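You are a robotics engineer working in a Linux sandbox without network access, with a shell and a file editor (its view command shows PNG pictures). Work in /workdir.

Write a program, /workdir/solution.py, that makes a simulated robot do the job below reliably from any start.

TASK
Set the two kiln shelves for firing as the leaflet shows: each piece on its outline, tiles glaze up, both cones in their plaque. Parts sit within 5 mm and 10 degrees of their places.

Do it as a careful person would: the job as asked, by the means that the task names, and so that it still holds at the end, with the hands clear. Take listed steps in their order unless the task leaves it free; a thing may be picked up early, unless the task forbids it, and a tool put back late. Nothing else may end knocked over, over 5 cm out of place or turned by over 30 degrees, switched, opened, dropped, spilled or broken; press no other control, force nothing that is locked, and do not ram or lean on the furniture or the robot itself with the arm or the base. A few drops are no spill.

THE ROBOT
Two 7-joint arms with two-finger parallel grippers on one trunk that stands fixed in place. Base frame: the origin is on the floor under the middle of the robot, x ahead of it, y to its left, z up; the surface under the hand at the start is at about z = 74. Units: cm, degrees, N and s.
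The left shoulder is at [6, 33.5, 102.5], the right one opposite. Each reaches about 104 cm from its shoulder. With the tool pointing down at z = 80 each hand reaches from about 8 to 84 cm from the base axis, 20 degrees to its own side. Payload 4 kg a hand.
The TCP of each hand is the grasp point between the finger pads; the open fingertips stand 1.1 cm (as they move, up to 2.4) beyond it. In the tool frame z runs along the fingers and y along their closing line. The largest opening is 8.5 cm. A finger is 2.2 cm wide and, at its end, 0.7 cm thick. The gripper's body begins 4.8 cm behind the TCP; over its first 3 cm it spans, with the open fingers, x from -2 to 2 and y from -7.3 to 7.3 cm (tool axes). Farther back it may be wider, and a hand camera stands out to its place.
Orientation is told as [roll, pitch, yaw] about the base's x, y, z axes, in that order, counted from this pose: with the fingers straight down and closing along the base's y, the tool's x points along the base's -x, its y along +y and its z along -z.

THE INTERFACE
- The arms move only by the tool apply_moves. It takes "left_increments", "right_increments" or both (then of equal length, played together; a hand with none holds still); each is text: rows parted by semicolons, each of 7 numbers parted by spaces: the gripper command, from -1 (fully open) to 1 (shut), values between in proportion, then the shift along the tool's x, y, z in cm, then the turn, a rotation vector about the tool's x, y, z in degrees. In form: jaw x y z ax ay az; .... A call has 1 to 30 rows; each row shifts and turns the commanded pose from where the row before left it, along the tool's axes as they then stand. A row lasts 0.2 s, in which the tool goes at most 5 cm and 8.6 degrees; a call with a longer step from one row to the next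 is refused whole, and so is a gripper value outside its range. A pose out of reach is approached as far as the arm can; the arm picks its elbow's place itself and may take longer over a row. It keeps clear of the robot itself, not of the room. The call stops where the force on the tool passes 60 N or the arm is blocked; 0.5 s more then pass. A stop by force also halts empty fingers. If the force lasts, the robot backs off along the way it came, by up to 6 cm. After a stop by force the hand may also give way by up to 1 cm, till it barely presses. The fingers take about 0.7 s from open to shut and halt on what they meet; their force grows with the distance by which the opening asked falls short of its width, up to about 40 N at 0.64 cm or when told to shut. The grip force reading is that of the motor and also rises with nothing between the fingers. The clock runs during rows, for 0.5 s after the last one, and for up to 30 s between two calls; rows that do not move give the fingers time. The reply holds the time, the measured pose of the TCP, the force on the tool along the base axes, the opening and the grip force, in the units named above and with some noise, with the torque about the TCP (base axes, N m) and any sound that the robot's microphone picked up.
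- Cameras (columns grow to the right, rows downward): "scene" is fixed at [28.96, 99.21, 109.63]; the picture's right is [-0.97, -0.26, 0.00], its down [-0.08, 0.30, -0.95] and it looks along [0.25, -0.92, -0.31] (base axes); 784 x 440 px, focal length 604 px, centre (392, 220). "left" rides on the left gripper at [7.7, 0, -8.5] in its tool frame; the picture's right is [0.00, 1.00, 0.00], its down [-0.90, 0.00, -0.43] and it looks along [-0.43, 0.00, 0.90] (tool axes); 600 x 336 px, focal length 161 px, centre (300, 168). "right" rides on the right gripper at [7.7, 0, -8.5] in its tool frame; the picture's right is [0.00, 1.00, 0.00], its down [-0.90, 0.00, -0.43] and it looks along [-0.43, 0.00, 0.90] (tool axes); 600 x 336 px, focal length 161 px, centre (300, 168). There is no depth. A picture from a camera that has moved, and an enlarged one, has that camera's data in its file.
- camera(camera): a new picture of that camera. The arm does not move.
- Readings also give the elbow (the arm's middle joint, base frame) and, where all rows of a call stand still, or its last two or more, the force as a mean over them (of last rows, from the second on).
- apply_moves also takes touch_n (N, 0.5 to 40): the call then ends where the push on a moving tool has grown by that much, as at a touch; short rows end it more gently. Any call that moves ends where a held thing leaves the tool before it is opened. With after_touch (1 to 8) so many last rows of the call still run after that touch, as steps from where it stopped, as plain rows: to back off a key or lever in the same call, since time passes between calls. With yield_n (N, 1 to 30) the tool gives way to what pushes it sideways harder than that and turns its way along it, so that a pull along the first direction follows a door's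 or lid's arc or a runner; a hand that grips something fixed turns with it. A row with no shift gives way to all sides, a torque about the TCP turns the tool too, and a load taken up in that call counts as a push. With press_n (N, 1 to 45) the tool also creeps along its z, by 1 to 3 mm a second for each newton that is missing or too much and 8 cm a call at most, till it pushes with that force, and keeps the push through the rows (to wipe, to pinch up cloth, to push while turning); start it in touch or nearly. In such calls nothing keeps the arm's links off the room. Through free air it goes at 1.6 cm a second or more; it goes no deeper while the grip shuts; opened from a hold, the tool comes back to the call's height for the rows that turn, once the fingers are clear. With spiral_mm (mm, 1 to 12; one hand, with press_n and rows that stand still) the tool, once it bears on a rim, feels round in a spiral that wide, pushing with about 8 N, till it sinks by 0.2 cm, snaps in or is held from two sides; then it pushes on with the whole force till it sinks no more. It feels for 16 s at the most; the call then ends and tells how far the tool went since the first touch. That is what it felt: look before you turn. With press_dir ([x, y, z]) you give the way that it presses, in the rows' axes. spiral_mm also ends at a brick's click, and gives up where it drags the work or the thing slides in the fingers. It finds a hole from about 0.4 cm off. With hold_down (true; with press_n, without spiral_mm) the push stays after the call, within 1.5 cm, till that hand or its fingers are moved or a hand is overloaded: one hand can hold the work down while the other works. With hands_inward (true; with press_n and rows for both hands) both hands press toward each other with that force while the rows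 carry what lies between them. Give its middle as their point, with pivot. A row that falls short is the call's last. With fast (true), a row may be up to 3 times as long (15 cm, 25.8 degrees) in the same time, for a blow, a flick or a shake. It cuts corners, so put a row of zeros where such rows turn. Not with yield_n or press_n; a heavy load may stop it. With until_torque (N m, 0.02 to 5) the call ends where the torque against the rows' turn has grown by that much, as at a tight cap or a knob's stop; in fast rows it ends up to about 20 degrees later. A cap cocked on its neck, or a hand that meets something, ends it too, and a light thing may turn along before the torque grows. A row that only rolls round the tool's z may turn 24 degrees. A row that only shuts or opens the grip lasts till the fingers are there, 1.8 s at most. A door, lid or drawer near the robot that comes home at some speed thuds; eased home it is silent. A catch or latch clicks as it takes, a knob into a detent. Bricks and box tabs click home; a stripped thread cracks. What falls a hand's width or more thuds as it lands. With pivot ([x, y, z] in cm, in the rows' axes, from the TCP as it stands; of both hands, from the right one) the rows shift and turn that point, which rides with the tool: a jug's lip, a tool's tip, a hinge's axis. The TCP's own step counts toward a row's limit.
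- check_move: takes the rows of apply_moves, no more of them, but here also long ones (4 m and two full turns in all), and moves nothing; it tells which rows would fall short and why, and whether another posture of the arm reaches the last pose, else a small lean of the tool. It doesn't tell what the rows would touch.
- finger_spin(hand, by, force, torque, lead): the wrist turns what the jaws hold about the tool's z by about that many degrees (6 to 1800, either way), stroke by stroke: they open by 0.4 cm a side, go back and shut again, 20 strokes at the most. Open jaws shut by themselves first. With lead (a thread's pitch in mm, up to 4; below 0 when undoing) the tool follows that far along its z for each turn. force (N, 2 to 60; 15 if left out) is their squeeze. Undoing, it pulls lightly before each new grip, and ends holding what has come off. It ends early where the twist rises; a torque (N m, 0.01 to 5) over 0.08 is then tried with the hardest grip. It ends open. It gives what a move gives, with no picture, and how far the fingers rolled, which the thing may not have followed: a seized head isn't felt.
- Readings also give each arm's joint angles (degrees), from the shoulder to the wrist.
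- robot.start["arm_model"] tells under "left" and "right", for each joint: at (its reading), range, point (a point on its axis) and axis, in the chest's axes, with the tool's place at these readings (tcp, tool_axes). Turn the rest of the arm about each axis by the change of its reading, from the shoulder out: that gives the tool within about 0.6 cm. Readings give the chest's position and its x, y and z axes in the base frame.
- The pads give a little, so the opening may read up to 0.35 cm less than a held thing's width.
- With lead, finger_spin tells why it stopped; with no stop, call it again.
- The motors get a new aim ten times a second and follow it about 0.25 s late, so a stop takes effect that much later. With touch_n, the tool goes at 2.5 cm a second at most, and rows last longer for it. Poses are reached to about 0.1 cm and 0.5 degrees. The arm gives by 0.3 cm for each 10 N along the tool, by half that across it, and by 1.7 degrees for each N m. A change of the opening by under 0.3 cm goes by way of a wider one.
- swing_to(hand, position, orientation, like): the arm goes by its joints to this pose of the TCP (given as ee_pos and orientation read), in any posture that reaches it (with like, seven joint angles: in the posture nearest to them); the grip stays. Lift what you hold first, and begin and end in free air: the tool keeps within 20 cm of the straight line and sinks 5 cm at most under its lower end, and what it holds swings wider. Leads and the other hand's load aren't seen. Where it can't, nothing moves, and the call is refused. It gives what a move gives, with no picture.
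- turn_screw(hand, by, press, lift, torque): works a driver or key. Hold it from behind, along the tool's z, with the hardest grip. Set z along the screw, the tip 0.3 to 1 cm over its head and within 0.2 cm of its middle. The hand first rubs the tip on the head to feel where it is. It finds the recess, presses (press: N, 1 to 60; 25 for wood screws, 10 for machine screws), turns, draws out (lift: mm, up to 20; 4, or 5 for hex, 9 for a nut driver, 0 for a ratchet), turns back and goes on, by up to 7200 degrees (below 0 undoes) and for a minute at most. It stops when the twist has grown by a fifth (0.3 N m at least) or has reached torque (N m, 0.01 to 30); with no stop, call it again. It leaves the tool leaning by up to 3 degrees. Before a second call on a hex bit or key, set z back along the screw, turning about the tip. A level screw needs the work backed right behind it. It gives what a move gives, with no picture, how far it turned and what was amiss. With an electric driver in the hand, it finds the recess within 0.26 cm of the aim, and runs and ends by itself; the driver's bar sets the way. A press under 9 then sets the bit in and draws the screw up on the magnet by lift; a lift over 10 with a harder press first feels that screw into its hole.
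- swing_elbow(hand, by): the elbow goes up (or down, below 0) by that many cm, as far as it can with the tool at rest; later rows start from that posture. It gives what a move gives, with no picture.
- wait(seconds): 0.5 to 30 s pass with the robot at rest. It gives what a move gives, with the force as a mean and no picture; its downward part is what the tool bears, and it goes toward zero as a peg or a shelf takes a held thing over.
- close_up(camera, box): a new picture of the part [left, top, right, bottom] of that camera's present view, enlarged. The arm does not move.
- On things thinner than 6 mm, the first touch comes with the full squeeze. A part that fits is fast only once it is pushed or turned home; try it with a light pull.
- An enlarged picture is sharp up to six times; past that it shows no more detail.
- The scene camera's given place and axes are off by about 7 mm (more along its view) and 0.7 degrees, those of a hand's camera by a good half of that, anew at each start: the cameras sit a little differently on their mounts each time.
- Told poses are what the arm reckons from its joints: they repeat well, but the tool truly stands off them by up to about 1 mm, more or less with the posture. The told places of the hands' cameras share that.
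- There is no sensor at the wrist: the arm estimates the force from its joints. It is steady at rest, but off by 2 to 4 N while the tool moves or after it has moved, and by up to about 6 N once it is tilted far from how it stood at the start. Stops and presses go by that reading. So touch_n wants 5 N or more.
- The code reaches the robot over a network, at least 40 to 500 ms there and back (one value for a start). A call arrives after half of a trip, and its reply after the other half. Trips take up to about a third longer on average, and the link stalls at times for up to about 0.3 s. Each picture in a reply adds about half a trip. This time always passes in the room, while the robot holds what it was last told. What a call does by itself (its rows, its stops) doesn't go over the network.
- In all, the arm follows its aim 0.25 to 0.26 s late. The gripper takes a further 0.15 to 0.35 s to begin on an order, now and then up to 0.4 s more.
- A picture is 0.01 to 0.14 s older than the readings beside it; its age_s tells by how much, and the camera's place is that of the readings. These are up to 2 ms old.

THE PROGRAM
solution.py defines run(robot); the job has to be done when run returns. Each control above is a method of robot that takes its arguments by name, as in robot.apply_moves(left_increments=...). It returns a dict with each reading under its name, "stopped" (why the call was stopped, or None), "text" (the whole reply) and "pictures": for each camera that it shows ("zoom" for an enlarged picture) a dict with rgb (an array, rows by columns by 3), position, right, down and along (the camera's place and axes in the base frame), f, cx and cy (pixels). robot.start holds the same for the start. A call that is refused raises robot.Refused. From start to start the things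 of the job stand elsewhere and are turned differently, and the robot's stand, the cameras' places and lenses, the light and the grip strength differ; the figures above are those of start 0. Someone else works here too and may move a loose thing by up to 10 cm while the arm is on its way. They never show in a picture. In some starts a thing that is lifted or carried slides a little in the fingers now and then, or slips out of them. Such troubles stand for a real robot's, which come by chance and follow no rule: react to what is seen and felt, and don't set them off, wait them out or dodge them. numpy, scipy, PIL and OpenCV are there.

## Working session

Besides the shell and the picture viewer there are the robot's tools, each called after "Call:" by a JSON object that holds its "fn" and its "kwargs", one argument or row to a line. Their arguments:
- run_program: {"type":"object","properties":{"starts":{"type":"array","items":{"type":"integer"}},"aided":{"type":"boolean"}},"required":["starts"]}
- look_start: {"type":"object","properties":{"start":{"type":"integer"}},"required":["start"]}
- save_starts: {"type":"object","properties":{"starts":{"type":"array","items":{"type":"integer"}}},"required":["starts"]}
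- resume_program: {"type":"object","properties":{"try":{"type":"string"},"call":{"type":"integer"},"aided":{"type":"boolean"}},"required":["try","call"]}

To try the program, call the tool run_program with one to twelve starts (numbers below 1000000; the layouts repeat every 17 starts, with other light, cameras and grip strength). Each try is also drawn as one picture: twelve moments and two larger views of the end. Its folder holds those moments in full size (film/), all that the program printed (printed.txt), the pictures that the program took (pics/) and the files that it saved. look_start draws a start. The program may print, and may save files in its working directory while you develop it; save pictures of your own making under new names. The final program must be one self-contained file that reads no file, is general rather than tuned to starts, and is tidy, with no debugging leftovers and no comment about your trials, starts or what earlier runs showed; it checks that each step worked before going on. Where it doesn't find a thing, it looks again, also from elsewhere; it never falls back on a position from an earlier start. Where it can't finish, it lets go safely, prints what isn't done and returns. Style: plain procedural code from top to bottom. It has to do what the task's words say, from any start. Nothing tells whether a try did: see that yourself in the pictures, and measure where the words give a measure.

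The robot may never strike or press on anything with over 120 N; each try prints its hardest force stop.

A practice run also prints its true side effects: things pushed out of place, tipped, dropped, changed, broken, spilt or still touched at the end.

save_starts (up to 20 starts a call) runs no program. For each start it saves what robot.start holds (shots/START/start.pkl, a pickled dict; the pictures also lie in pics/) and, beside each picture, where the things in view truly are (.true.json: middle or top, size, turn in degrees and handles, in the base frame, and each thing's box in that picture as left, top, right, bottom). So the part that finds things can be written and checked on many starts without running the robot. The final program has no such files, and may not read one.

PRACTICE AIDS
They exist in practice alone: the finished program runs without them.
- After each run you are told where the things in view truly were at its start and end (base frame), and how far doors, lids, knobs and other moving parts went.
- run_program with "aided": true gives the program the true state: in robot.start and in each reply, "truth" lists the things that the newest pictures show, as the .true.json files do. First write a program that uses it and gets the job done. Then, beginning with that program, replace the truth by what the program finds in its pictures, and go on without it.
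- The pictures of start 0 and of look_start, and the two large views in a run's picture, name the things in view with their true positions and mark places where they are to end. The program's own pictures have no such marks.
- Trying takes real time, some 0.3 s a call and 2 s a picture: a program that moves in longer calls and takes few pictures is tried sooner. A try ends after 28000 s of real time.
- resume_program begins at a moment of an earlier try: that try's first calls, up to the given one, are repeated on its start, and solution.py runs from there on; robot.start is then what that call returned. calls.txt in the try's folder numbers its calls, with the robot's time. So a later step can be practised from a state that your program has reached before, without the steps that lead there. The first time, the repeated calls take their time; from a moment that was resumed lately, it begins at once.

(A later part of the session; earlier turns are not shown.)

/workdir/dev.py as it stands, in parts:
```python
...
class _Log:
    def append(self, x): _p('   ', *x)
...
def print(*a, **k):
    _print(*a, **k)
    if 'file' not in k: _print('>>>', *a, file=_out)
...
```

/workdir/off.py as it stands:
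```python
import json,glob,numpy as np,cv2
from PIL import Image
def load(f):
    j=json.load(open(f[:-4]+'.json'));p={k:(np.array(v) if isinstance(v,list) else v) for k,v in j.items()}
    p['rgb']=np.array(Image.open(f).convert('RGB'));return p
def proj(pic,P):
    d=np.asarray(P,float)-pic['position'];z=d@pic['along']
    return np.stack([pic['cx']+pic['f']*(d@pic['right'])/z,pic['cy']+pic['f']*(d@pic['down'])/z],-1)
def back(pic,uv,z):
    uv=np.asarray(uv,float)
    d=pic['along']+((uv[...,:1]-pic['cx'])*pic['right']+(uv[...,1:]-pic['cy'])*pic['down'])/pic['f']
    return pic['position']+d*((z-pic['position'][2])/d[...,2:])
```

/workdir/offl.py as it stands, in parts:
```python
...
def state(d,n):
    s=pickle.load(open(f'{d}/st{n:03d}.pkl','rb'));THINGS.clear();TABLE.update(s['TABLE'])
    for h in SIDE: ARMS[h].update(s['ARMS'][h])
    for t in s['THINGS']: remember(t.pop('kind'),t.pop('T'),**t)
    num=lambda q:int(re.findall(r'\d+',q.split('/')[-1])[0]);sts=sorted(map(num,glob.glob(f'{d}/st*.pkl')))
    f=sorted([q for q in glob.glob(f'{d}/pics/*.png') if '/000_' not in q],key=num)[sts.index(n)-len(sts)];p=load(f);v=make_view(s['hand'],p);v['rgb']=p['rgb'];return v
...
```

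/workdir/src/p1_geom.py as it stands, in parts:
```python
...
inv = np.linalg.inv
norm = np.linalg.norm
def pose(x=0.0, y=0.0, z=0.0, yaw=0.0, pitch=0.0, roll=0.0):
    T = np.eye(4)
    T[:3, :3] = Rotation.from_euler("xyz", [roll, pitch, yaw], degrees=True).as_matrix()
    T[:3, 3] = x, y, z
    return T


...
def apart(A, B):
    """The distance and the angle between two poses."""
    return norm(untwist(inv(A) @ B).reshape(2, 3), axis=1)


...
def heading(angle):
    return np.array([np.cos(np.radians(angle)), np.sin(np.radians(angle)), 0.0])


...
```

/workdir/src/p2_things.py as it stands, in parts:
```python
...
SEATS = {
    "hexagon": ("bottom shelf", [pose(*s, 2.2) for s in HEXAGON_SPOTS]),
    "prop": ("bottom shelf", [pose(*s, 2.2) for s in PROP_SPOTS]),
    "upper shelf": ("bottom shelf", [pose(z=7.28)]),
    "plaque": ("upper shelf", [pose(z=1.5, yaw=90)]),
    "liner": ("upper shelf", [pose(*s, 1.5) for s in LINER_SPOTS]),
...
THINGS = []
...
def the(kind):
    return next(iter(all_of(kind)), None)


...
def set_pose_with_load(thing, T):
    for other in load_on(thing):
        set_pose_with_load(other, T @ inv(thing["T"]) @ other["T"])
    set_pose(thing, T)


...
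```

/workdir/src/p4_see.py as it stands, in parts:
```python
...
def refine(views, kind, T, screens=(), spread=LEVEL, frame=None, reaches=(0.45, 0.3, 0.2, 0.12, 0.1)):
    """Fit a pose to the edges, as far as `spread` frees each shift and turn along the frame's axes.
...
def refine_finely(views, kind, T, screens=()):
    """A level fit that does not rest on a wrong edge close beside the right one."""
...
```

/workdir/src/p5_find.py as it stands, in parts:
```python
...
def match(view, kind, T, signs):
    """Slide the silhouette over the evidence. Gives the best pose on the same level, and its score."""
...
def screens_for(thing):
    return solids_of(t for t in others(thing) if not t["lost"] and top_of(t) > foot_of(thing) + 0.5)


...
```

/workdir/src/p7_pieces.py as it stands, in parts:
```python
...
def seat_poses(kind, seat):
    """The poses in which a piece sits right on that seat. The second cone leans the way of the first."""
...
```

Call:
{"fn": "run_program", "kwargs": {
  "starts": [51,52,53,54,56,58,60,62]
}}

```text
start 51: the program ran to its end; ended at 739 s after 406 calls; force stops 0; side effects: none; picture: runs/052_start51/film.png
truly, at the start (base frame, cm): bottom shelf middle [58.0, -14.6, 75.1], turned -89.0 degrees; upper shelf middle [49.9, 22.9, 78.2], turned -67.0 degrees; small hexagon middle [40.5, -23.6, 74.5], turned -3.0 degrees; small hexagon middle [69.3, -55.6, 74.5], turned 91.0 degrees; small hexagon middle [75.9, -27.3, 74.5], turned -124.0 degrees; small hexagon middle [45.8, -35.8, 74.5], turned -137.0 degrees; small hexagon middle [44.0, -45.9, 74.5], turned 149.0 degrees; small hexagon middle [60.3, -41.5, 74.5], turned 56.0 degrees; small hexagon middle [70.8, -46.4, 74.5], turned 178.0 degrees; small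 hexagon middle [87.3, -44.4, 74.5], turned 101.0 degrees; shelf prop middle [68.7, -37.6, 76.5], turned 119.0 degrees; shelf prop middle [75.1, -0.7, 76.5], turned -137.0 degrees; shelf prop middle [74.5, -17.1, 76.5], turned -29.0 degrees; shelf prop middle [70.5, 6.7, 76.5], turned -159.0 degrees; small oblong middle [75.1, 46.4, 74.5], turned 95.0 degrees; short liner middle [80.7, 36.8, 74.5], turned -92.0 degrees
truly, at the end (base frame, cm): bottom shelf middle [58.0, -14.6, 75.1], turned -89.0 degrees; upper shelf middle [58.1, -14.7, 82.0], turned -90.0 degrees; small hexagon middle [51.1, -20.8, 76.7], turned 151.0 degrees; small hexagon middle [65.1, -8.8, 76.7], turned -89.0 degrees; small hexagon middle [58.5, -20.5, 76.7], turned -149.0 degrees; small hexagon middle [50.8, -9.0, 76.7], turned 150.0 degrees; small hexagon middle [64.8, -20.6, 76.7], turned 90.0 degrees; shelf prop middle [51.9, -2.4, 78.7], turned 90.0 degrees; shelf prop middle [52.4, -26.9, 78.7], turned -179.0 degrees; shelf prop middle [63.3, -2.3, 78.7], turned 1.0 degrees; shelf prop middle [64.0, -26.7, 78.7], turned -180.0 degrees; small oblong middle [54.4, -23.3, 83.3], turned -90.0 degrees; short liner middle [62.8, -23.0, 83.3], turned -90.0 degrees; witness cone middle [61.3, -14.6, 86.4], turned -91.0 degrees; small oblong middle [61.7, -6.8, 83.3], turned -90.0 degrees; short liner middle [53.6, -7.1, 83.3], turned 90.0 degrees
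Both shelves are set.

start 52: the program ran to its end; ended at 618 s after 387 calls; force stops 0; side effects: none; picture: runs/052_start52/film.png
truly, at the start (base frame, cm): bottom shelf middle [53.7, -11.0, 75.1], turned 54.0 degrees; upper shelf middle [51.6, 22.1, 78.2], turned -65.0 degrees; small hexagon middle [51.1, -41.9, 74.5], turned -78.0 degrees; small hexagon middle [59.0, -36.4, 74.5], turned -81.0 degrees; small hexagon middle [68.0, -38.6, 74.5], turned -104.0 degrees; small hexagon middle [35.2, -36.1, 74.5], turned -1.0 degrees; small hexagon middle [44.6, -51.1, 74.5], turned 122.0 degrees; small hexagon middle [62.2, -48.8, 74.5], turned 27.0 degrees; small hexagon middle [82.8, -44.7, 74.5], turned -85.0 degrees; small hexagon middle [79.1, -34.7, 74.5], turned 43.0 degrees; shelf prop middle [76.0, -8.5, 76.5], turned 1.0 degrees; shelf prop middle [85.3, -26.7, 76.5], turned 66.0 degrees; shelf prop middle [69.7, 14.5, 76.5], turned -109.0 degrees; shelf prop middle [70.9, 22.6, 76.5], turned 120.0 degrees; small oblong middle [71.7, 29.7, 74.5], turned 173.0 degrees; short liner middle [74.8, 14.0, 74.5], turned -82.0 degrees
truly, at the end (base frame, cm): bottom shelf middle [53.7, -11.0, 75.1], turned 54.0 degrees; upper shelf middle [53.8, -11.0, 82.0], turned -126.0 degrees; small hexagon middle [56.9, -13.2, 76.7], turned -126.0 degrees; small hexagon middle [44.8, -11.2, 76.7], turned 53.0 degrees; small hexagon middle [52.1, -2.1, 76.7], turned -126.0 degrees; small hexagon middle [55.7, -20.2, 76.7], turned -126.0 degrees; small hexagon middle [63.0, -10.3, 76.7], turned 54.0 degrees; shelf prop middle [42.2, -17.7, 78.7], turned -36.0 degrees; shelf prop middle [51.5, -23.5, 78.7], turned 144.0 degrees; small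 oblong middle [61.9, -7.0, 83.3], turned 54.0 degrees; short liner middle [52.8, -19.7, 83.3], turned -126.0 degrees; witness cone middle [55.7, -12.2, 86.4], turned 53.0 degrees; small oblong middle [46.6, -14.9, 83.3], turned 54.0 degrees; short liner middle [55.7, -1.3, 83.3], turned -126.0 degrees; witness cone middle [51.3, -9.0, 86.4], turned 54.0 degrees; cone plaque middle [53.5, -10.6, 83.4], turned 54.0 degrees
Both shelves are set.

start 53: the program ran to its end; ended at 604 s after 378 calls; force stops 0; side effects: none; picture: runs/052_start53/film.png
truly, at the start (base frame, cm): bottom shelf middle [51.4, -5.8, 75.1], turned 2.0 degrees; upper shelf middle [51.0, 33.6, 78.2], turned -83.0 degrees; small hexagon middle [51.7, -27.2, 74.5], turned 0.0 degrees; small hexagon middle [61.2, -44.5, 74.5], turned -150.0 degrees; small hexagon middle [41.6, -25.5, 74.5], turned -4.0 degrees; small hexagon middle [49.1, -38.9, 74.5], turned -39.0 degrees; small hexagon middle [85.3, -37.4, 74.5], turned 17.0 degrees; small hexagon middle [63.1, -28.4, 74.5], turned -97.0 degrees; small hexagon middle [86.4, -15.4, 74.5], turned -98.0 degrees; small hexagon middle [76.5, -25.6, 74.5], turned -87.0 degrees; shelf prop middle [71.8, 2.3, 76.5], turned -114.0 degrees; shelf prop middle [61.8, 11.8, 76.5], turned 133.0 degrees; shelf prop middle [71.5, -13.8, 76.5], turned 158.0 degrees; shelf prop middle [42.8, 12.5, 76.5], turned 125.0 degrees; small oblong middle [67.0, 22.7, 74.5], turned 126.0 degrees; short liner middle [76.3, 28.6, 74.5], turned -89.0 degrees
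truly, at the end (base frame, cm): bottom shelf middle [51.4, -5.8, 75.1], turned 2.0 degrees; upper shelf middle [51.6, -5.9, 82.0], turned 2.0 degrees; small hexagon middle [57.0, 1.4, 76.7], turned -58.0 degrees; small hexagon middle [45.3, -5.8, 76.7], turned -58.0 degrees; small hexagon middle [45.6, -12.3, 76.7], turned -58.0 degrees; small hexagon middle [51.1, -9.3, 76.7], turned -58.0 degrees; small hexagon middle [45.0, 0.6, 76.7], turned 2.0 degrees; small hexagon middle [57.8, -12.1, 76.7], turned -58.0 degrees; shelf prop middle [40.2, -11.3, 78.7], turned -178.0 degrees; small oblong middle [43.9, -2.5, 83.3], turned -178.0 degrees; short liner middle [59.1, -1.3, 83.3], turned 2.0 degrees; witness cone middle [51.8, -7.7, 86.4], turned 2.0 degrees; small oblong middle [59.7, -8.4, 83.3], turned 2.0 degrees; short liner middle [42.6, -10.7, 83.3], turned 2.0 degrees; witness cone middle [51.6, -2.2, 86.4], turned 2.0 degrees; cone plaque middle [51.7, -5.0, 83.4], turned -178.0 degrees
Both shelves are set.

start 54: the program ran to its end; ended at 882 s after 512 calls; force stops 0; side effects: none; picture: runs/052_start54/film.png
truly, at the start (base frame, cm): bottom shelf middle [43.2, -9.3, 75.1], turned 52.0 degrees; upper shelf middle [52.8, 20.9, 78.2], turned -89.0 degrees; small hexagon middle [56.3, -39.3, 74.5], turned -58.0 degrees; small hexagon middle [71.8, -55.8, 74.5], turned -97.0 degrees; small hexagon middle [91.9, -30.8, 74.5], turned -89.0 degrees; small hexagon middle [49.9, -48.2, 74.5], turned -156.0 degrees; small hexagon middle [42.6, -35.4, 74.5], turned -113.0 degrees; small hexagon middle [66.4, -43.3, 74.5], turned 25.0 degrees; small hexagon middle [72.0, -33.5, 74.5], turned -47.0 degrees; small hexagon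 middle [87.1, -41.6, 74.5], turned 32.0 degrees; shelf prop middle [67.1, 3.1, 76.5], turned 19.0 degrees; shelf prop middle [65.3, -15.0, 76.5], turned -31.0 degrees; shelf prop middle [65.4, 21.9, 76.5], turned -83.0 degrees; shelf prop middle [65.0, -8.1, 76.5], turned -106.0 degrees; small oblong middle [31.9, 17.0, 74.5], turned 129.0 degrees; short liner middle [70.3, 13.8, 74.5], turned 61.0 degrees
truly, at the end (base frame, cm): bottom shelf middle [43.2, -9.3, 75.1], turned 52.0 degrees; upper shelf middle [43.2, -9.3, 82.0], turned -128.0 degrees; small hexagon middle [45.6, -11.7, 76.7], turned -68.0 degrees; small hexagon middle [52.3, -8.4, 76.7], turned -68.0 degrees; small hexagon middle [44.6, -18.2, 76.7], turned -8.0 degrees; small hexagon middle [39.2, -14.2, 76.7], turned -68.0 degrees; small hexagon middle [47.2, -4.9, 76.7], turned -8.0 degrees; small hexagon middle [33.9, -9.9, 76.7], turned -128.0 degrees; shelf prop middle [40.5, -21.5, 78.7], turned 51.0 degrees; shelf prop middle [55.4, -3.2, 78.7], turned -39.0 degrees; shelf prop middle [31.1, -14.8, 78.7], turned -128.0 degrees; small oblong middle [50.3, -4.9, 83.3], turned 52.0 degrees; short liner middle [44.9, -0.6, 83.3], turned -128.0 degrees; witness cone middle [45.2, -10.7, 86.4], turned -128.0 degrees; small oblong middle [35.7, -12.9, 83.3], turned 52.0 degrees; short liner middle [40.6, -18.3, 83.3], turned -128.0 degrees
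The hexagon slipped out of the fingers; looking for it.
The hexagon was not where the fingers closed; looking again.
The liner slipped out of the fingers; looking for it.
Both shelves are set.

start 56: the program ran to its end; ended at 630 s after 373 calls; force stops 0; side effects: none; picture: runs/052_start56/film.png
truly, at the start (base frame, cm): bottom shelf middle [58.3, -20.0, 75.1], turned -90.0 degrees; upper shelf middle [55.5, 12.2, 78.2], turned -90.0 degrees; small hexagon middle [37.4, -26.0, 74.5], turned 104.0 degrees; small hexagon middle [50.0, -51.5, 74.5], turned -137.0 degrees; small hexagon middle [28.8, -47.4, 74.5], turned -103.0 degrees; small hexagon middle [78.0, -33.8, 74.5], turned -95.0 degrees; small hexagon middle [67.4, -61.6, 74.5], turned -172.0 degrees; small hexagon middle [41.0, -41.4, 74.5], turned -173.0 degrees; small hexagon middle [66.8, -41.4, 74.5], turned -164.0 degrees; small hexagon middle [92.5, -35.8, 74.5], turned 156.0 degrees; shelf prop middle [76.3, -12.9, 76.5], turned -108.0 degrees; shelf prop middle [54.9, -42.4, 76.5], turned -5.0 degrees; shelf prop middle [36.0, -4.9, 76.5], turned -141.0 degrees; shelf prop middle [66.7, -0.8, 76.5], turned 69.0 degrees; small oblong middle [72.0, 12.4, 74.5], turned -24.0 degrees; short liner middle [73.5, 26.1, 74.5], turned -87.0 degrees
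truly, at the end (base frame, cm): bottom shelf middle [58.3, -20.0, 75.1], turned -90.0 degrees; upper shelf middle [58.4, -20.0, 82.0], turned -90.0 degrees; small hexagon middle [51.6, -26.2, 76.7], turned -30.0 degrees; small hexagon middle [52.0, -13.8, 76.7], turned -150.0 degrees; small hexagon middle [65.5, -14.1, 76.7], turned -90.0 degrees; small hexagon middle [65.3, -26.2, 76.7], turned -89.0 degrees; shelf prop middle [64.4, -31.4, 78.7], turned -90.0 degrees; shelf prop middle [53.3, -8.6, 78.7], turned -180.0 degrees; shelf prop middle [53.4, -31.4, 78.7], turned 90.0 degrees; small oblong middle [61.9, -12.5, 83.3], turned -90.0 degrees; short liner middle [62.5, -27.8, 83.3], turned -90.0 degrees; witness cone middle [61.6, -20.0, 86.4], turned -90.0 degrees; small oblong middle [54.8, -27.2, 83.3], turned -91.0 degrees; short liner middle [54.5, -12.2, 83.3], turned -90.0 degrees; witness cone middle [55.9, -19.9, 86.4], turned -91.0 degrees; cone plaque middle [58.8, -20.0, 83.4], turned 89.0 degrees
Both shelves are set.

start 58: the program ran to its end; ended at 796 s after 440 calls; force stops 0; side effects: none; picture: runs/052_start58/film.png
truly, at the start (base frame, cm): bottom shelf middle [46.4, -23.7, 75.1], turned -8.0 degrees; upper shelf middle [57.4, 10.9, 78.2], turned -87.0 degrees; small hexagon middle [41.9, -46.4, 74.5], turned 129.0 degrees; small hexagon middle [54.7, -42.0, 74.5], turned -27.0 degrees; small hexagon middle [86.2, -43.9, 74.5], turned -51.0 degrees; small hexagon middle [66.2, -54.3, 74.5], turned 45.0 degrees; small hexagon middle [50.6, -66.5, 74.5], turned -22.0 degrees; small hexagon middle [83.6, -54.9, 74.5], turned 160.0 degrees; small hexagon middle [75.1, -42.4, 74.5], turned 163.0 degrees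; small hexagon middle [56.3, -56.5, 74.5], turned 80.0 degrees; shelf prop middle [66.5, -23.2, 76.5], turned -147.0 degrees; shelf prop middle [74.8, -10.3, 76.5], turned 168.0 degrees; shelf prop middle [66.2, -40.9, 76.5], turned -56.0 degrees; shelf prop middle [45.0, -5.6, 76.5], turned -55.0 degrees; small oblong middle [61.0, -2.5, 74.5], turned -6.0 degrees; short liner middle [84.8, 20.9, 74.5], turned 34.0 degrees
truly, at the end (base frame, cm): bottom shelf middle [46.4, -23.7, 75.1], turned -8.0 degrees; upper shelf middle [46.4, -23.4, 82.0], turned -9.0 degrees; small hexagon middle [46.4, -27.1, 76.7], turned 112.0 degrees; small hexagon middle [53.1, -17.3, 76.7], turned -8.0 degrees; small hexagon middle [52.6, -24.3, 76.7], turned 51.0 degrees; small hexagon middle [39.5, -29.7, 76.7], turned -8.0 degrees; small hexagon middle [51.2, -31.5, 76.7], turned 112.0 degrees; small hexagon middle [41.2, -16.4, 76.7], turned -68.0 degrees; small hexagon middle [40.7, -22.3, 76.7], turned 112.0 degrees; shelf prop middle [56.9, -30.8, 78.7], turned -99.0 degrees; shelf prop middle [33.5, -28.2, 78.7], turned -98.0 degrees; small oblong middle [53.7, -29.0, 83.3], turned -9.0 degrees; short liner middle [54.3, -20.6, 83.3], turned -8.0 degrees; witness cone middle [46.5, -21.3, 86.4], turned -8.0 degrees; small oblong middle [38.8, -17.9, 83.3], turned -9.0 degrees; short liner middle [38.0, -26.5, 83.3], turned -9.0 degrees
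The hexagon was not where the fingers closed; looking again.
Both shelves are set.

start 60: the program ran to its end; ended at 628 s after 407 calls; force stops 0; side effects: none; picture: runs/052_start60/film.png
truly, at the start (base frame, cm): bottom shelf middle [56.7, -8.7, 75.1], turned -89.0 degrees; upper shelf middle [53.8, 25.8, 78.2], turned -97.0 degrees; small hexagon middle [54.3, -29.3, 74.5], turned -42.0 degrees; small hexagon middle [44.7, -33.0, 74.5], turned -1.0 degrees; small hexagon middle [65.1, -29.8, 74.5], turned -146.0 degrees; small hexagon middle [37.0, -15.7, 74.5], turned 173.0 degrees; small hexagon middle [53.3, -43.5, 74.5], turned 101.0 degrees; small hexagon middle [64.4, -48.3, 74.5], turned -73.0 degrees; small hexagon middle [90.5, -24.1, 74.5], turned -32.0 degrees; small hexagon middle [75.0, -26.5, 74.5], turned -132.0 degrees; shelf prop middle [74.0, -38.8, 76.5], turned -174.0 degrees; shelf prop middle [71.5, -0.9, 76.5], turned 142.0 degrees; shelf prop middle [75.4, 5.4, 76.5], turned 94.0 degrees; shelf prop middle [68.5, 14.3, 76.5], turned 35.0 degrees; small oblong middle [36.3, 24.4, 74.5], turned -9.0 degrees; short liner middle [71.5, 25.8, 74.5], turned 71.0 degrees
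truly, at the end (base frame, cm): bottom shelf middle [56.7, -8.7, 75.1], turned -89.0 degrees; upper shelf middle [56.6, -8.7, 82.0], turned -89.0 degrees; small hexagon middle [57.0, -14.9, 76.7], turned 31.0 degrees; small hexagon middle [49.5, -3.2, 76.7], turned 91.0 degrees; small hexagon middle [63.7, -2.6, 76.7], turned -29.0 degrees; small hexagon middle [49.8, -14.4, 76.7], turned -89.0 degrees; shelf prop middle [51.3, -21.2, 78.7], turned -179.0 degrees; shelf prop middle [62.4, -20.2, 78.7], turned 92.0 degrees; small oblong middle [60.4, 0.2, 83.3], turned 91.0 degrees; short liner middle [52.2, 0.5, 83.3], turned -89.0 degrees; witness cone middle [59.2, -8.8, 86.4], turned 92.0 degrees; small oblong middle [53.4, -16.3, 83.3], turned 91.0 degrees; short liner middle [60.7, -17.4, 83.3], turned 91.0 degrees; witness cone middle [53.7, -8.9, 86.4], turned 91.0 degrees; cone plaque middle [56.4, -8.8, 83.4], turned -89.0 degrees; insulator bead middle [50.8, -75.0, 75.0], turned -93.0 degrees
The hexagon was not where the fingers closed; looking again.
Both shelves are set.

start 62: the program ran to its end; ended at 734 s after 393 calls; force stops 0; side effects: none; picture: runs/052_start62/film.png
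truly, at the start (base frame, cm): bottom shelf middle [58.3, -15.0, 75.1], turned -90.0 degrees; upper shelf middle [55.6, 23.9, 78.2], turned -89.0 degrees; small hexagon middle [68.1, -52.0, 74.5], turned -2.0 degrees; small hexagon middle [53.6, -37.5, 74.5], turned -18.0 degrees; small hexagon middle [82.0, -30.6, 74.5], turned -4.0 degrees; small hexagon middle [46.6, -50.7, 74.5], turned 41.0 degrees; small hexagon middle [41.0, -35.7, 74.5], turned -114.0 degrees; small hexagon middle [56.1, -56.4, 74.5], turned -128.0 degrees; small hexagon middle [68.0, -42.4, 74.5], turned -65.0 degrees; small hexagon middle [91.6, -34.8, 74.5], turned 10.0 degrees; shelf prop middle [43.6, -2.0, 76.5], turned -1.0 degrees; shelf prop middle [75.5, -21.2, 76.5], turned 148.0 degrees; shelf prop middle [78.0, 24.7, 76.5], turned 165.0 degrees; shelf prop middle [53.4, 3.7, 76.5], turned 154.0 degrees; small oblong middle [67.5, 17.3, 74.5], turned 165.0 degrees; short liner middle [69.6, 7.1, 74.5], turned 16.0 degrees
truly, at the end (base frame, cm): bottom shelf middle [58.3, -15.0, 75.1], turned -90.0 degrees; upper shelf middle [58.4, -15.1, 82.0], turned -90.0 degrees; small hexagon middle [51.6, -8.8, 76.7], turned -30.0 degrees; small hexagon middle [51.4, -21.3, 76.7], turned 90.0 degrees; small hexagon middle [58.7, -20.9, 76.7], turned 30.0 degrees; small hexagon middle [65.2, -8.7, 76.7], turned -90.0 degrees; small hexagon middle [65.4, -20.8, 76.7], turned -30.0 degrees; shelf prop middle [52.2, -26.5, 78.7], turned 180.0 degrees; shelf prop middle [64.5, -26.5, 78.7], turned 90.0 degrees; shelf prop middle [52.5, -2.7, 78.7], turned 89.0 degrees; small oblong middle [54.1, -23.9, 83.3], turned 90.0 degrees; short liner middle [54.1, -5.8, 83.3], turned -90.0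 degrees; witness cone middle [56.0, -15.0, 86.4], turned -91.0 degrees; small oblong middle [62.1, -7.8, 83.3], turned -91.0 degrees; short liner middle [61.7, -23.4, 83.3], turned -90.0 degrees; witness cone middle [61.6, -15.1, 86.4], turned -90.0 degrees
Both shelves are set.
```

```bash
cd /workdir; cat > t32.py <<'E'
from offl import *
from multiprocessing import Pool
import os
def wide(views,kind,T,screens):
    best=refine_finely(views,kind,T,screens)
    for x,y in STARTS[kind] if best[1]<0.96 else ():
        fit=refine(views,kind,T@pose(x,y),screens,reaches=(0.25,0.2,0.12,0.1))
        best=fit if fit[1]>best[1]+0.01 else best
    return best
ring6=[heading(a)[:2]*.5 for a in range(0,360,60)]
long_=[(x,0) for x in (.4,-.4,.8,-.8,1.2,-1.2)]+[(0,.5),(0,-.5)]+[*product((.5,-.5),repeat=2)]
STARTS=dict(hexagon=ring6,prop=[heading(a)[:2]*.55 for a in range(0,360,45)],plaque=long_,liner=long_,oblong=long_)
def inspections(d):
    cl=[];out=[];prev=False
    for l in open(d+'/log.txt'):
        m=re.match(r'(\d+) close_up',l)
        if m: cl.append(int(m.group(1)))
        m=re.match(r' +inspect (\w+)',l)
        if m and not prev: out.append((m.group(1),cl[-2:]))
        prev=bool(m)
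    return out
def one(d):
    rows=[]
    for k,ns in inspections(d):
        views=[state(d,n) for n in ns];name=SEATS[k][0];sh=the(name)
        set_pose_with_load(sh,refine_finely(views,name,sh['T'],screens_for(sh))[0])
        for p in [p for p in THINGS if p['seat'] is not None and p['kind'] in STARTS and SEATS[p['kind']][0]==name]:
            kind,seat=p['kind'],p['seat'];N=min(seat_poses(kind,seat),key=lambda T:apart(T,p['T'])[1]);scr=screens_for(p)
            off=lambda T:(inv(N)@T)[:2,3]
            ref=refine_finely(views,kind,p['T'],scr);a=refine_finely(views,kind,N,scr);t=time.time();b=wide(views,kind,N,scr)
            rows.append((d[5:],ns[0],kind,seat,off(p['T']),off(ref[0]),ref[1],off(a[0]),a[1],off(b[0]),b[1],time.time()-t))
    return rows
if __name__=='__main__':
    rows=sum(Pool(4).map(one,sorted(sum((glob.glob(a) for a in sys.argv[1:]),[]))),[]);pickle.dump(rows,open('my/t32.pkl','wb'))
    np.set_printoptions(precision=2,floatmode='fixed',sign=' ')
    for kind in STARTS:
        R=[r for r in rows if r[2]==kind]
        print(kind,len(R),'old miss',sum(norm(r[7]-r[4])>.25 for r in R),'wide miss',sum(norm(r[9]-r[4])>.25 for r in R),'time %.2f'%np.mean([r[11] for r in R]))
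    for r in rows:
        if max(norm(r[7]-r[4]),norm(r[9]-r[4]))>.25: print(*r[:5],'ref',r[5],'%.2f'%r[6],'old',r[7],'%.2f'%r[8],'wide',r[9],'%.2f'%r[10])
E
python3 t32.py 'runs/052_start*'
```

```text
hexagon 64 old miss 39 wide miss 7 time 0.39
prop 32 old miss 18 wide miss 0 time 0.33
plaque 8 old miss 3 wide miss 2 time 0.63
liner 16 old miss 12 wide miss 3 time 0.52
oblong 16 old miss 15 wide miss 4 time 0.47
052_start51 226 hexagon 2 [ 0.33  0.27] ref [ 0.41  0.35] 0.77 old [-0.18 -0.29] 0.56 wide [ 0.41  0.34] 0.74
052_start51 226 hexagon 3 [-0.09 -0.47] ref [-0.27 -0.42] 0.69 old [ 0.35 -0.04] 0.62 wide [-0.23 -0.42] 0.67
052_start51 226 hexagon 5 [ 0.30 -0.38] ref [ 0.34 -0.27] 0.68 old [ 0.06  0.17] 0.50 wide [ 0.35 -0.29] 0.71
052_start51 226 hexagon 7 [-0.25 -0.04] ref [-0.10 -0.24] 0.71 old [-0.00 -0.20] 0.66 wide [-0.00 -0.20] 0.66
052_start51 226 prop 1 [ 0.42  0.24] ref [ 0.44  0.21] 0.81 old [-0.29  0.34] 0.53 wide [ 0.46  0.17] 0.80
052_start51 390 liner 0 [-0.69  0.29] ref [-0.63  0.38] 0.58 old [-0.14  0.33] 0.48 wide [-0.63  0.31] 0.59
052_start51 390 oblong 1 [ 0.35 -0.03] ref [ 0.41 -0.08] 0.84 old [-0.05 -0.07] 0.76 wide [ 0.41 -0.08] 0.83
052_start51 390 liner 1 [ 0.06  0.53] ref [ 0.15  0.44] 0.85 old [ 0.18 -0.05] 0.66 wide [ 0.15  0.47] 0.79
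052_start52 229 hexagon 0 [ 0.39  0.28] ref [ 0.44  0.39] 0.89 old [ 0.22  0.03] 0.63 wide [ 0.44  0.39] 0.86
052_start52 229 hexagon 1 [ 0.44 -0.01] ref [ 0.51 -0.09] 0.74 old [-0.01 -0.03] 0.77 wide [-0.01 -0.03] 0.77
052_start52 229 hexagon 3 [-0.03 -0.42] ref [-0.19 -0.36] 0.81 old [ 0.04  0.11] 0.66 wide [-0.20 -0.35] 0.76
052_start52 229 hexagon 4 [ 0.08 -0.47] ref [ 0.18 -0.30] 0.62 old [ 0.02 -0.02] 0.64 wide [-0.15  0.23] 0.67
052_start52 229 hexagon 7 [ 0.00 -0.49] ref [-0.08 -0.47] 0.77 old [ 0.14  0.23] 0.59 wide [-0.09 -0.45] 0.76
052_start52 229 prop 1 [ 0.45  0.21] ref [ 0.49  0.27] 0.93 old [-0.06 -0.06] 0.27 wide [ 0.49  0.27] 0.93
052_start52 377 liner 0 [-0.67  0.04] ref [-0.65 -0.08] 0.86 old [ 0.08 -0.07] 0.80 wide [-0.65 -0.08] 0.82
052_start52 377 liner 1 [ 0.65  0.04] ref [ 0.59  0.01] 0.73 old [ 0.16  0.03] 0.68 wide [ 1.31 -0.01] 0.71
052_start52 377 oblong 0 [-0.37 -0.62] ref [-0.31 -0.86] 0.81 old [-0.31  0.23] 0.76 wide [-0.31  0.23] 0.76
052_start52 377 oblong 1 [-0.87  0.07] ref [-0.80  0.33] 0.93 old [ 0.18  0.32] 0.76 wide [-0.79  0.01] 0.82
052_start53 229 hexagon 0 [ 0.10  0.42] ref [ 0.13  0.50] 0.89 old [-0.24 -0.20] 0.60 wide [ 0.13  0.50] 0.90
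052_start53 229 hexagon 1 [-0.36  0.35] ref [-0.39  0.34] 0.87 old [ 0.32  0.03] 0.67 wide [-0.39  0.34] 0.86
052_start53 229 hexagon 2 [ 0.52 -0.20] ref [ 0.59 -0.27] 0.77 old [-0.12 -0.17] 0.57 wide [ 0.44 -0.02] 0.77
052_start53 229 hexagon 5 [ 0.31 -0.07] ref [ 0.39 -0.21] 0.74 old [ 0.05 -0.02] 0.65 wide [ 0.43 -0.13] 0.67
052_start53 229 hexagon 6 [ 0.26  0.37] ref [ 0.26  0.48] 0.66 old [-0.16 -0.27] 0.60 wide [ 0.26  0.48] 0.65
052_start53 229 prop 0 [ 0.63 -0.54] ref [ 0.63 -0.53] 0.81 old [-0.07 -0.11] 0.29 wide [ 0.64 -0.52] 0.80
052_start53 229 prop 1 [-0.03  0.72] ref [-0.05  0.67] 0.87 old [-0.09  0.14] 0.33 wide [-0.05  0.67] 0.87
052_start53 229 prop 3 [ 0.43  0.54] ref [ 0.39  0.52] 0.92 old [-0.33 -0.04] 0.40 wide [ 0.39  0.52] 0.90
052_start53 373 plaque 0 [-0.81 -0.03] ref [-0.86  0.07] 0.77 old [-0.05  0.07] 0.57 wide [-0.86  0.03] 0.70
052_start53 373 liner 0 [ 0.84  0.29] ref [ 0.93  0.16] 0.82 old [ 0.16  0.16] 0.76 wide [ 0.93  0.15] 0.83
052_start53 373 liner 1 [ 0.66 -0.02] ref [ 0.62 -0.13] 0.82 old [ 0.36 -0.13] 0.82 wide [ 0.63 -0.13] 0.85
052_start53 373 oblong 0 [-0.63 -0.03] ref [-0.63 -0.04] 0.87 old [ 0.19 -0.04] 0.75 wide [-0.66 -0.04] 0.87
052_start53 373 oblong 1 [ 0.26 -0.79] ref [ 0.28 -0.78] 0.86 old [ 0.28  0.03] 0.52 wide [ 0.28  0.03] 0.52
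052_start54 269 hexagon 0 [-0.36  0.16] ref [-0.47  0.18] 0.80 old [ 0.21  0.18] 0.59 wide [-0.46  0.19] 0.81
052_start54 269 hexagon 1 [-0.12 -0.41] ref [-0.22 -0.44] 0.86 old [ 0.07  0.05] 0.64 wide [-0.22 -0.44] 0.85
052_start54 269 hexagon 2 [ 0.16 -0.44] ref [ 0.25 -0.40] 0.86 old [ 0.14 -0.16] 0.69 wide [ 0.25 -0.40] 0.85
052_start54 269 hexagon 3 [-0.20  0.51] ref [-0.30  0.64] 0.71 old [ 0.19 -0.28] 0.64 wide [-0.18  0.41] 0.65
052_start54 269 hexagon 4 [-0.37 -0.31] ref [-0.19 -0.34] 0.64 old [-0.05 -0.05] 0.65 wide [-0.05 -0.05] 0.65
052_start54 269 hexagon 5 [ 0.49  0.17] ref [ 0.57  0.18] 0.67 old [-0.31  0.09] 0.57 wide [ 0.57  0.15] 0.63
052_start54 269 hexagon 6 [ 0.50 -0.17] ref [ 0.55 -0.22] 0.61 old [-0.14 -0.28] 0.49 wide [ 0.55 -0.24] 0.58
052_start54 269 hexagon 7 [-0.10  0.34] ref [-0.03  0.41] 0.81 old [ 0.14 -0.25] 0.60 wide [ 0.08  0.41] 0.65
052_start54 269 prop 0 [-0.21  0.58] ref [-0.19  0.59] 0.90 old [-0.23 -0.29] 0.42 wide [-0.19  0.59] 0.87
052_start54 269 prop 1 [ 0.59 -0.21] ref [ 0.61 -0.22] 0.89 old [-0.05  0.07] 0.45 wide [ 0.61 -0.22] 0.89
052_start54 508 plaque 0 [ 0.34  0.12] ref [ 0.34 -0.16] 0.78 old [ 0.34 -0.16] 0.79 wide [ 0.34 -0.16] 0.79
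052_start54 508 oblong 0 [-0.43  0.68] ref [-0.39  0.72] 0.88 old [-0.37 -0.06] 0.45 wide [-0.38  0.47] 0.84
052_start54 508 oblong 1 [-0.81 -0.03] ref [-0.78 -0.07] 0.88 old [-0.17 -0.07] 0.70 wide [-0.78 -0.07] 0.87
052_start54 508 liner 1 [-0.42  0.65] ref [-0.43  0.76] 0.90 old [ 0.07 -0.10] 0.37 wide [-0.46  0.58] 0.61
052_start56 222 hexagon 0 [ 0.45  0.45] ref [ 0.34  0.56] 0.81 old [-0.08 -0.23] 0.54 wide [ 0.34  0.55] 0.79
052_start56 222 hexagon 1 [ 0.11 -0.36] ref [ 0.19 -0.39] 0.83 old [-0.03  0.01] 0.76 wide [ 0.18 -0.38] 0.81
052_start56 222 hexagon 2 [ 0.43 -0.24] ref [ 0.55 -0.20] 0.81 old [-0.21 -0.21] 0.66 wide [ 0.54 -0.21] 0.79
052_start56 222 hexagon 4 [-0.13  0.54] ref [ 0.00  0.53] 0.70 old [ 0.35  0.03] 0.56 wide [ 0.02  0.57] 0.65
052_start56 222 hexagon 5 [ 0.13 -0.41] ref [ 0.14 -0.36] 0.76 old [-0.17  0.10] 0.67 wide [-0.17  0.10] 0.67
052_start56 222 prop 0 [ 0.53 -0.44] ref [ 0.53 -0.42] 0.91 old [-0.21  0.35] 0.41 wide [ 0.53 -0.42] 0.92
052_start56 222 prop 2 [ 0.37 -0.68] ref [ 0.36 -0.70] 0.88 old [ 0.02  0.04] 0.16 wide [ 0.36 -0.70] 0.88
052_start56 222 prop 3 [ 0.42 -0.44] ref [ 0.40 -0.48] 0.85 old [ 0.41  0.31] 0.47 wide [ 0.40 -0.47] 0.84
052_start56 369 oblong 0 [-0.76  0.05] ref [-0.71  0.11] 0.97 old [ 0.22  0.11] 0.76 wide [-0.71  0.11] 0.96
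052_start56 369 oblong 1 [-1.09  0.03] ref [-1.09 -0.01] 0.89 old [ 0.21 -0.02] 0.72 wide [-1.09 -0.01] 0.88
052_start58 255 hexagon 2 [ 0.43  0.35] ref [ 0.36  0.52] 0.81 old [-0.12 -0.29] 0.63 wide [ 0.37  0.50] 0.76
052_start58 255 hexagon 3 [ 0.32 -0.27] ref [ 0.25 -0.16] 0.94 old [ 0.06  0.25] 0.65 wide [ 0.37 -0.36] 0.78
052_start58 255 prop 0 [-0.34 -0.62] ref [-0.41 -0.65] 0.92 old [ 0.38 -0.03] 0.60 wide [-0.41 -0.65] 0.92
052_start58 436 plaque 0 [ 1.03 -0.28] ref [ 0.66 -0.16] 0.79 old [ 0.22 -0.16] 0.65 wide [ 0.66 -0.16] 0.79
052_start58 436 liner 1 [-0.94 -0.26] ref [-0.90 -0.15] 0.85 old [-0.59 -0.14] 0.82 wide [-0.89 -0.15] 0.85
052_start58 436 oblong 0 [ 0.00 -0.73] ref [ 0.14 -0.79] 0.92 old [ 0.18  0.26] 0.73 wide [ 0.18  0.26] 0.73
052_start58 436 oblong 1 [-0.20 -0.87] ref [-0.18 -0.91] 0.77 old [-0.18  0.06] 0.71 wide [-0.18  0.26] 0.72
052_start60 253 hexagon 1 [ 0.39 -0.18] ref [ 0.45 -0.12] 0.89 old [-0.04 -0.10] 0.67 wide [ 0.44 -0.12] 0.81
052_start60 253 hexagon 3 [-0.03 -0.39] ref [-0.12 -0.45] 0.68 old [ 0.24  0.09] 0.59 wide [-0.12 -0.45] 0.69
052_start60 253 hexagon 4 [-0.48  0.10] ref [-0.48  0.29] 0.47 old [ 0.26 -0.03] 0.26 wide [-0.48  0.37] 0.46
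052_start60 253 hexagon 6 [ 0.24  0.31] ref [ 0.20  0.48] 0.54 old [ 0.05 -0.37] 0.46 wide [ 0.20  0.48] 0.51
052_start60 253 hexagon 7 [-0.17 -0.43] ref [-0.12 -0.47] 0.69 old [ 0.05 -0.03] 0.68 wide [ 0.05 -0.03] 0.68
052_start60 253 prop 0 [ 0.68 -0.11] ref [ 0.70 -0.09] 0.88 old [-0.20 -0.17] 0.42 wide [ 0.69 -0.09] 0.88
052_start60 253 prop 1 [ 0.65 -0.20] ref [ 0.64 -0.23] 0.85 old [-0.06  0.01] 0.45 wide [ 0.64 -0.23] 0.83
052_start60 253 prop 2 [-0.59  0.12] ref [-0.61  0.10] 0.86 old [ 0.31 -0.31] 0.45 wide [-0.61  0.10] 0.85
052_start60 398 liner 0 [-0.98 -0.08] ref [-1.04 -0.12] 0.63 old [ 0.31 -0.12] 0.55 wide [ 0.31 -0.12] 0.55
052_start60 398 liner 1 [-0.48  0.37] ref [-0.52  0.49] 0.87 old [ 0.08  0.42] 0.72 wide [-0.53  0.48] 0.84
052_start60 398 oblong 0 [ 0.55 -0.35] ref [ 0.56 -0.35] 0.92 old [-0.30 -0.35] 0.80 wide [ 0.56 -0.35] 0.90
052_start60 398 oblong 1 [-0.69 -0.05] ref [-0.72  0.10] 0.87 old [ 0.17  0.09] 0.71 wide [-0.72  0.08] 0.78
052_start62 239 hexagon 0 [-0.32  0.31] ref [-0.32  0.42] 0.80 old [ 0.09 -0.33] 0.67 wide [-0.32  0.42] 0.80
052_start62 239 hexagon 1 [ 0.36 -0.57] ref [ 0.40 -0.57] 0.90 old [ 0.03  0.03] 0.73 wide [ 0.39 -0.59] 0.88
052_start62 239 hexagon 2 [ 0.19  0.48] ref [ 0.29  0.53] 0.83 old [-0.33 -0.12] 0.65 wide [ 0.29  0.53] 0.83
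052_start62 239 hexagon 3 [ 0.26 -0.28] ref [ 0.19 -0.34] 0.74 old [ 0.34  0.01] 0.65 wide [ 0.20 -0.34] 0.72
052_start62 239 hexagon 5 [ 0.39  0.29] ref [ 0.38  0.34] 0.82 old [-0.11 -0.25] 0.68 wide [ 0.36  0.35] 0.85
052_start62 239 prop 0 [-0.25  0.51] ref [-0.25  0.51] 0.92 old [ 0.05  0.01] 0.49 wide [-0.26  0.51] 0.93
052_start62 239 prop 1 [ 0.47 -0.37] ref [ 0.49 -0.37] 0.82 old [-0.30 -0.37] 0.41 wide [ 0.49 -0.37] 0.83
052_start62 239 prop 2 [ 0.27  0.58] ref [ 0.25  0.57] 0.92 old [ 0.27 -0.31] 0.46 wide [ 0.25  0.57] 0.91
052_start62 239 prop 3 [-0.32  0.61] ref [-0.32  0.61] 0.87 old [-0.31 -0.35] 0.52 wide [-0.31  0.63] 0.86
052_start62 386 liner 0 [-1.06 -0.13] ref [-1.09 -0.30] 0.60 old [ 0.31 -0.20] 0.49 wide [-1.10 -0.21] 0.51
052_start62 386 liner 1 [-0.05 -0.80] ref [ 0.11 -0.84] 0.86 old [ 0.01  0.08] 0.36 wide [ 0.04 -0.51] 0.65
052_start62 386 oblong 0 [-0.85 -0.09] ref [-0.86 -0.01] 0.89 old [ 0.20  0.00] 0.70 wide [-0.86 -0.01] 0.88
052_start62 386 oblong 1 [-0.44  0.52] ref [-0.51  0.61] 0.87 old [ 0.08 -0.25] 0.63 wide [-0.50  0.61] 0.85
```

```bash
cd /workdir; sed -n '1,/^def doubt_pieces/p' src/p5_find.py
```

```text
# ---------------------------------------------------------------- finding things

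def paint(view, corner_sets, grow=0):
    """The pixels covered by the convex hulls of these sets of corners."""
    mask = np.zeros(view["image"].shape[:2], np.uint8)
    back = inv(eye(view))
    for corners in corner_sets:
        local = carry(back, corners)
        ahead, behind = local[local[:, 2] > 0.5], local[local[:, 2] <= 0.5, None]
        if len(ahead):
            cuts = ahead + (behind - ahead) * (0.5 - ahead[:, 2:]) / (behind - ahead)[..., 2:]
            local = np.vstack([ahead, cuts.reshape(-1, 3)])
            uv = view["centre"] + view["f"] * local[:, :2] / local[:, 2:]
            cv2.fillConvexPoly(mask, cv2.convexHull(np.int32(uv * 8)), 255, cv2.LINE_AA, 3)
    return cv2.dilate(mask, np.ones((2 * grow + 1,) * 2, np.uint8)) > 250


def cover(view, solids, grow=0):
    return paint(view, [s["corners"] for s in solids], grow)


def silhouette(view, kind, T, grow=0):
    return paint(view, [carry(T, corners) for corners in FORMS[kind]["painted"]], grow)


def shelves():
    return all_of("bottom shelf") + all_of("upper shelf")


def sort_colours(view):
    """Add to the view which pixels have each kind's colour, judged against the table's."""
    spots = np.array(list(product(range(30, 78, 2), range(-50, 51, 2), [TABLE["z"]])))
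    spots = spots[in_sight(view, spots, solids_of(THINGS))]
    if len(spots) > 10:
        TABLE[view["hand"]] = np.median(sample(view["image"], project(view, spots)), axis=0)
    ratio = (view["image"] + 4) / (TABLE[view["hand"]] + 4)
    grey = ratio.mean(axis=2)
    red, blue, light = (ratio[..., 0] - ratio[..., 1]) / grey, (ratio[..., 2] - ratio[..., 1]) / grey, np.log(grey)
    hue, strength = np.degrees(np.arctan2(-blue, red)), np.hypot(red, blue)
    lit = ratio.max(axis=2) > 0.4
    warm = lit & (strength > 0.24)
    pale = (light > 0.2) & (strength < 0.35) & (light + 2 * (red - blue) > 0.5)
    pink = (light > np.where(red > 0.11, -0.45, 0.1)) & (strength < 0.3) & (red > 0.05) & (red + blue > -0.01)
    for shelf in shelves():
        top = paint(view, [shelf["solids"][0]["corners"][:4]], 2)
        bare = top & pale & ~cover(view, solids_of(t for t in THINGS if t["kind"] in PIECES))
        if bare.sum() > 50:
            pink &= ~top | (red + blue > np.median((red + blue)[bare]) + 0.045)
    masks = {"hexagon": pink, "prop": warm & (hue > 58) & (hue < 90), "cone": warm & (hue > 27) & (hue < 52),
             "plaque": warm & (hue > 10) & (hue < 30), "liner": lit & (blue > 0.2) & (red > 0.05),
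             "oblong": (light > 0.1) & (red < -0.05) & (blue < -0.05), "pale": pale,
             "table": (strength < np.where(light < -0.6, 0.25, 0.15)) & ~pale & (light > -1.6)}
    view["colours"] = {name: cv2.medianBlur(mask.astype(np.uint8), 3) > 0 for name, mask in masks.items()}
    hands = cover(view, view["hands"], 2) | (cover(view, view["hands"], 14) & (light < -1.3))
    view["blind"] = np.pad(hands[1:-1, 1:-1], 1, constant_values=True)
    return view


def best_rectangle(views, z, length, width):
    """The pose of the pale rectangle that stands out best on the level z."""
    xs, ys = np.arange(20, 98, 0.5), np.arange(-65, 65, 0.5)
    grid = np.stack(np.meshgrid(xs, ys, [z], indexing="ij"), axis=-1)[:, :, 0]
    votes = [sample(np.float32((2 * v["colours"]["pale"] - 1) * ~v["blind"]), project(v, grid)) for v in views]
    plan = np.sum(votes, axis=0) / np.maximum(np.abs(votes).sum(axis=0), 1)
    offsets = np.dstack(np.mgrid[-50:51, -50:51]) * 0.5
    fits = []
    for angle in range(0, 180, 3):
        u, v = offsets @ heading(angle)[:2], offsets @ heading(angle + 90)[:2]
        out = np.maximum(np.abs(u) - length / 2, np.abs(v) - width / 2)
        inside, around = (out < 0) & (out > -3), (out > 0) & (out < 2)
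        score = cv2.filter2D(plan, -1, inside / inside.sum() - around / around.sum(), borderType=cv2.BORDER_CONSTANT)
        i, k = np.unravel_index(score.argmax(), score.shape)
        fits.append((pose(xs[i], ys[k], z, angle), score[i, k]))
    return max(fits, key=lambda fit: fit[1])[0]


def fit_shelf(views, kind, T, screens=()):
    """A shelf's pose near this one and on the same level, if its edges and outlines are there; else None."""
    fits = [refine_widely([v], kind, T, (1, 1, 0.5, 0, 0, 10), screens) for v in views
            if in_sight(v, carry(T, FORMS[kind]["points"])).mean() > 0.6]
    found, share = max(fits, key=lambda fit: fit[1], default=(T, 0))
    return moved(found, (T[2, 3] - found[2, 3]) * UP) if share > 0.45 else None


def find_shelf(views, kind, foot):
    """The pose of a shelf whose underside is at that level, or None."""
    length, width, height = FORMS[kind]["size"]
    return fit_shelf(views, kind, moved(best_rectangle(views, foot + height, length, width), -height * UP))


def find_leaflet(views):
    """The pose at which the card's edges stand out best against the table, or None."""
    form, spots, fits = FORMS["leaflet"], np.array(list(product(range(66, 96), range(-28, 29), [TABLE["z"]]))), []
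    inward = 0.8 * np.cross([-0.87, 0, 0.5], form["ways"])
    lights = [np.where(view["blind"], np.nan, np.log(view["image"].mean(axis=2) + 4)) for view in views]
    for yaw in range(-14, 15, 2):
        sides = [spots[:, None] + carry(pose(yaw=yaw), form["points"] + way * inward) for way in (1, -1)]
        contrast = [np.subtract(*(sample(light, project(view, side)) for side in sides))
                    for view, light in zip(views, lights)]
        score = np.nansum(np.clip(np.hstack(contrast) / 0.4, -1, 1), axis=1) / len(inward)
        fits.append((pose(*spots[score.argmax()], yaw), score.max()))
    T, score = max(fits, key=lambda fit: fit[1])
    LOG.append(("leaflet", score))
    return T if score > 0.9 else None


def floor_at(point, headroom=np.inf):
    """The level of what a piece would lie on here, leaving out a shelf that is farther than that above the point."""
    tops = [top_of(s) for s in shelves()
            if np.all(np.abs(carry(inv(s["T"]), point)[:2]) < np.array(FORMS[s["kind"]]["size"][:2]) / 2)]
    return max([TABLE["z"], *(top for top in tops if top < point[2] + headroom)])


def floors():
    return [TABLE["z"], *(top_of(shelf) for shelf in shelves())]


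def laid_flat(kind, T):
    """The pose in which a piece would come to rest from this one, with no other piece in its way."""
    middle, rest = middle_of(kind, T), resting(kind, posture_of(kind, T))
    return pose(*middle[:2], floor_at(middle, 0), bearing((T @ inv(rest))[:, 0])) @ rest


def patches(mask):
    """The area and the middle of each patch in the mask."""
    solid_part = cv2.morphologyEx(np.uint8(mask), cv2.MORPH_OPEN, np.ones((3, 3), np.uint8))
    _, _, sizes, middles = cv2.connectedComponentsWithStats(solid_part)
    return list(zip(sizes[1:, 4], middles[1:]))


def evidence(view, kind, floor, things):
    """+1 where the picture has this kind's colour, -1 where not, 0 where one of the things may be in the way."""
    tall = [t for t in things if top_of(t) > floor + 0.5]
    alike = [t for t in tall if t["kind"] == kind or t["kind"] not in PIECES or t["astray"]]
    sides = cover(view, solids_of(shelves()), 2) & ~paint(view, [s["solids"][0]["corners"][:4] for s in shelves()])
    unclear = view["blind"] | cover(view, solids_of(alike), 2) | sides
    return np.where(view["colours"][kind], 1, -1 * ~cover(view, solids_of(tall), 1)).astype(np.float32) * ~unclear


def agreement(view, kind, T, signs):
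    """The share of a piece that is in plain view, and how much of that has its colour."""
    corners = project(view, carry(T, np.vstack(FORMS[kind]["painted"])))
    if np.any(corners < 0) or np.any(corners > view["image"].shape[1::-1]):
        return 0, 0
    inside = signs[silhouette(view, kind, T)]
    return np.mean(inside != 0), np.sum(inside > 0) / max(np.sum(inside != 0), 1)


def match(view, kind, T, signs):
    """Slide the silhouette over the evidence. Gives the best pose on the same level, and its score."""
    shadow = silhouette(view, kind, T).astype(np.uint8)
    x, y, w, h = cv2.boundingRect(shadow)
    if not w:
        return T, -np.inf
    pad = max(w, h) // 2
    window = signs[max(y - pad, 0):y + h + pad, max(x - pad, 0):x + w + pad]
    scores = cv2.matchTemplate(window, np.float32(shadow[y:y + h, x:x + w]), cv2.TM_CCORR)
    _, score, _, corner = cv2.minMaxLoc(scores)
    middle = carry(T, np.vstack(FORMS[kind]["painted"]).mean(axis=0))
    shift = np.array(corner) - [min(x, pad), min(y, pad)]
    return moved(T, cast(view, project(view, middle) + shift, middle[2]) - middle), score


def fit_piece(view, kind, pixel, floor, signs, things):
    """The pose of a piece of this kind that shows at that pixel, or None."""
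    form, fits = FORMS[kind], []
    for yaw in range(0, 360 // form["turns"], 12):
        T = pose(yaw=yaw)
        middle = carry(T, np.vstack(form["painted"]).mean(axis=0))
        fits.append(match(view, kind, moved(T, cast(view, pixel, floor + middle[2]) - middle), signs))
    fits.sort(key=lambda fit: -fit[1])
    screens = solids_of(t for t in things if top_of(t) > floor + 0.5)
    fits = [refine([view], kind, match(view, kind, T, signs)[0], screens) for T, _ in fits[:8 if kind == "cone" else 2]]
    T, share = max(fits, key=lambda fit: fit[1] + agreement(view, kind, fit[0], signs)[1])
    plain, coloured = agreement(view, kind, T, signs)
    body = cover(view, placed(T, form["solids"]), 2)
    around = cover(view, placed(T, form["solids"]), 5) & ~body & (signs != 0)
    ground = view["colours"]["table" if floor == TABLE["z"] else "pale"] & (signs < 0)
    LOG.append((kind, T[:3, 3].round(1), np.round([plain, coloured, share, ground[around].mean() if around.any() else -1], 2)))
    if plain > 0.55 and coloured > 0.7 and share > 0.5 and ground[around].sum() > 0.5 * around.sum() \
            and abs(floor_at(T[:3, 3]) - floor) < 0.1:
        return T


LOG = []


def range_to(view, T):
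    return norm(T[:3, 3] - eye(view)[:3, 3])


def doubt_pieces(view):
```

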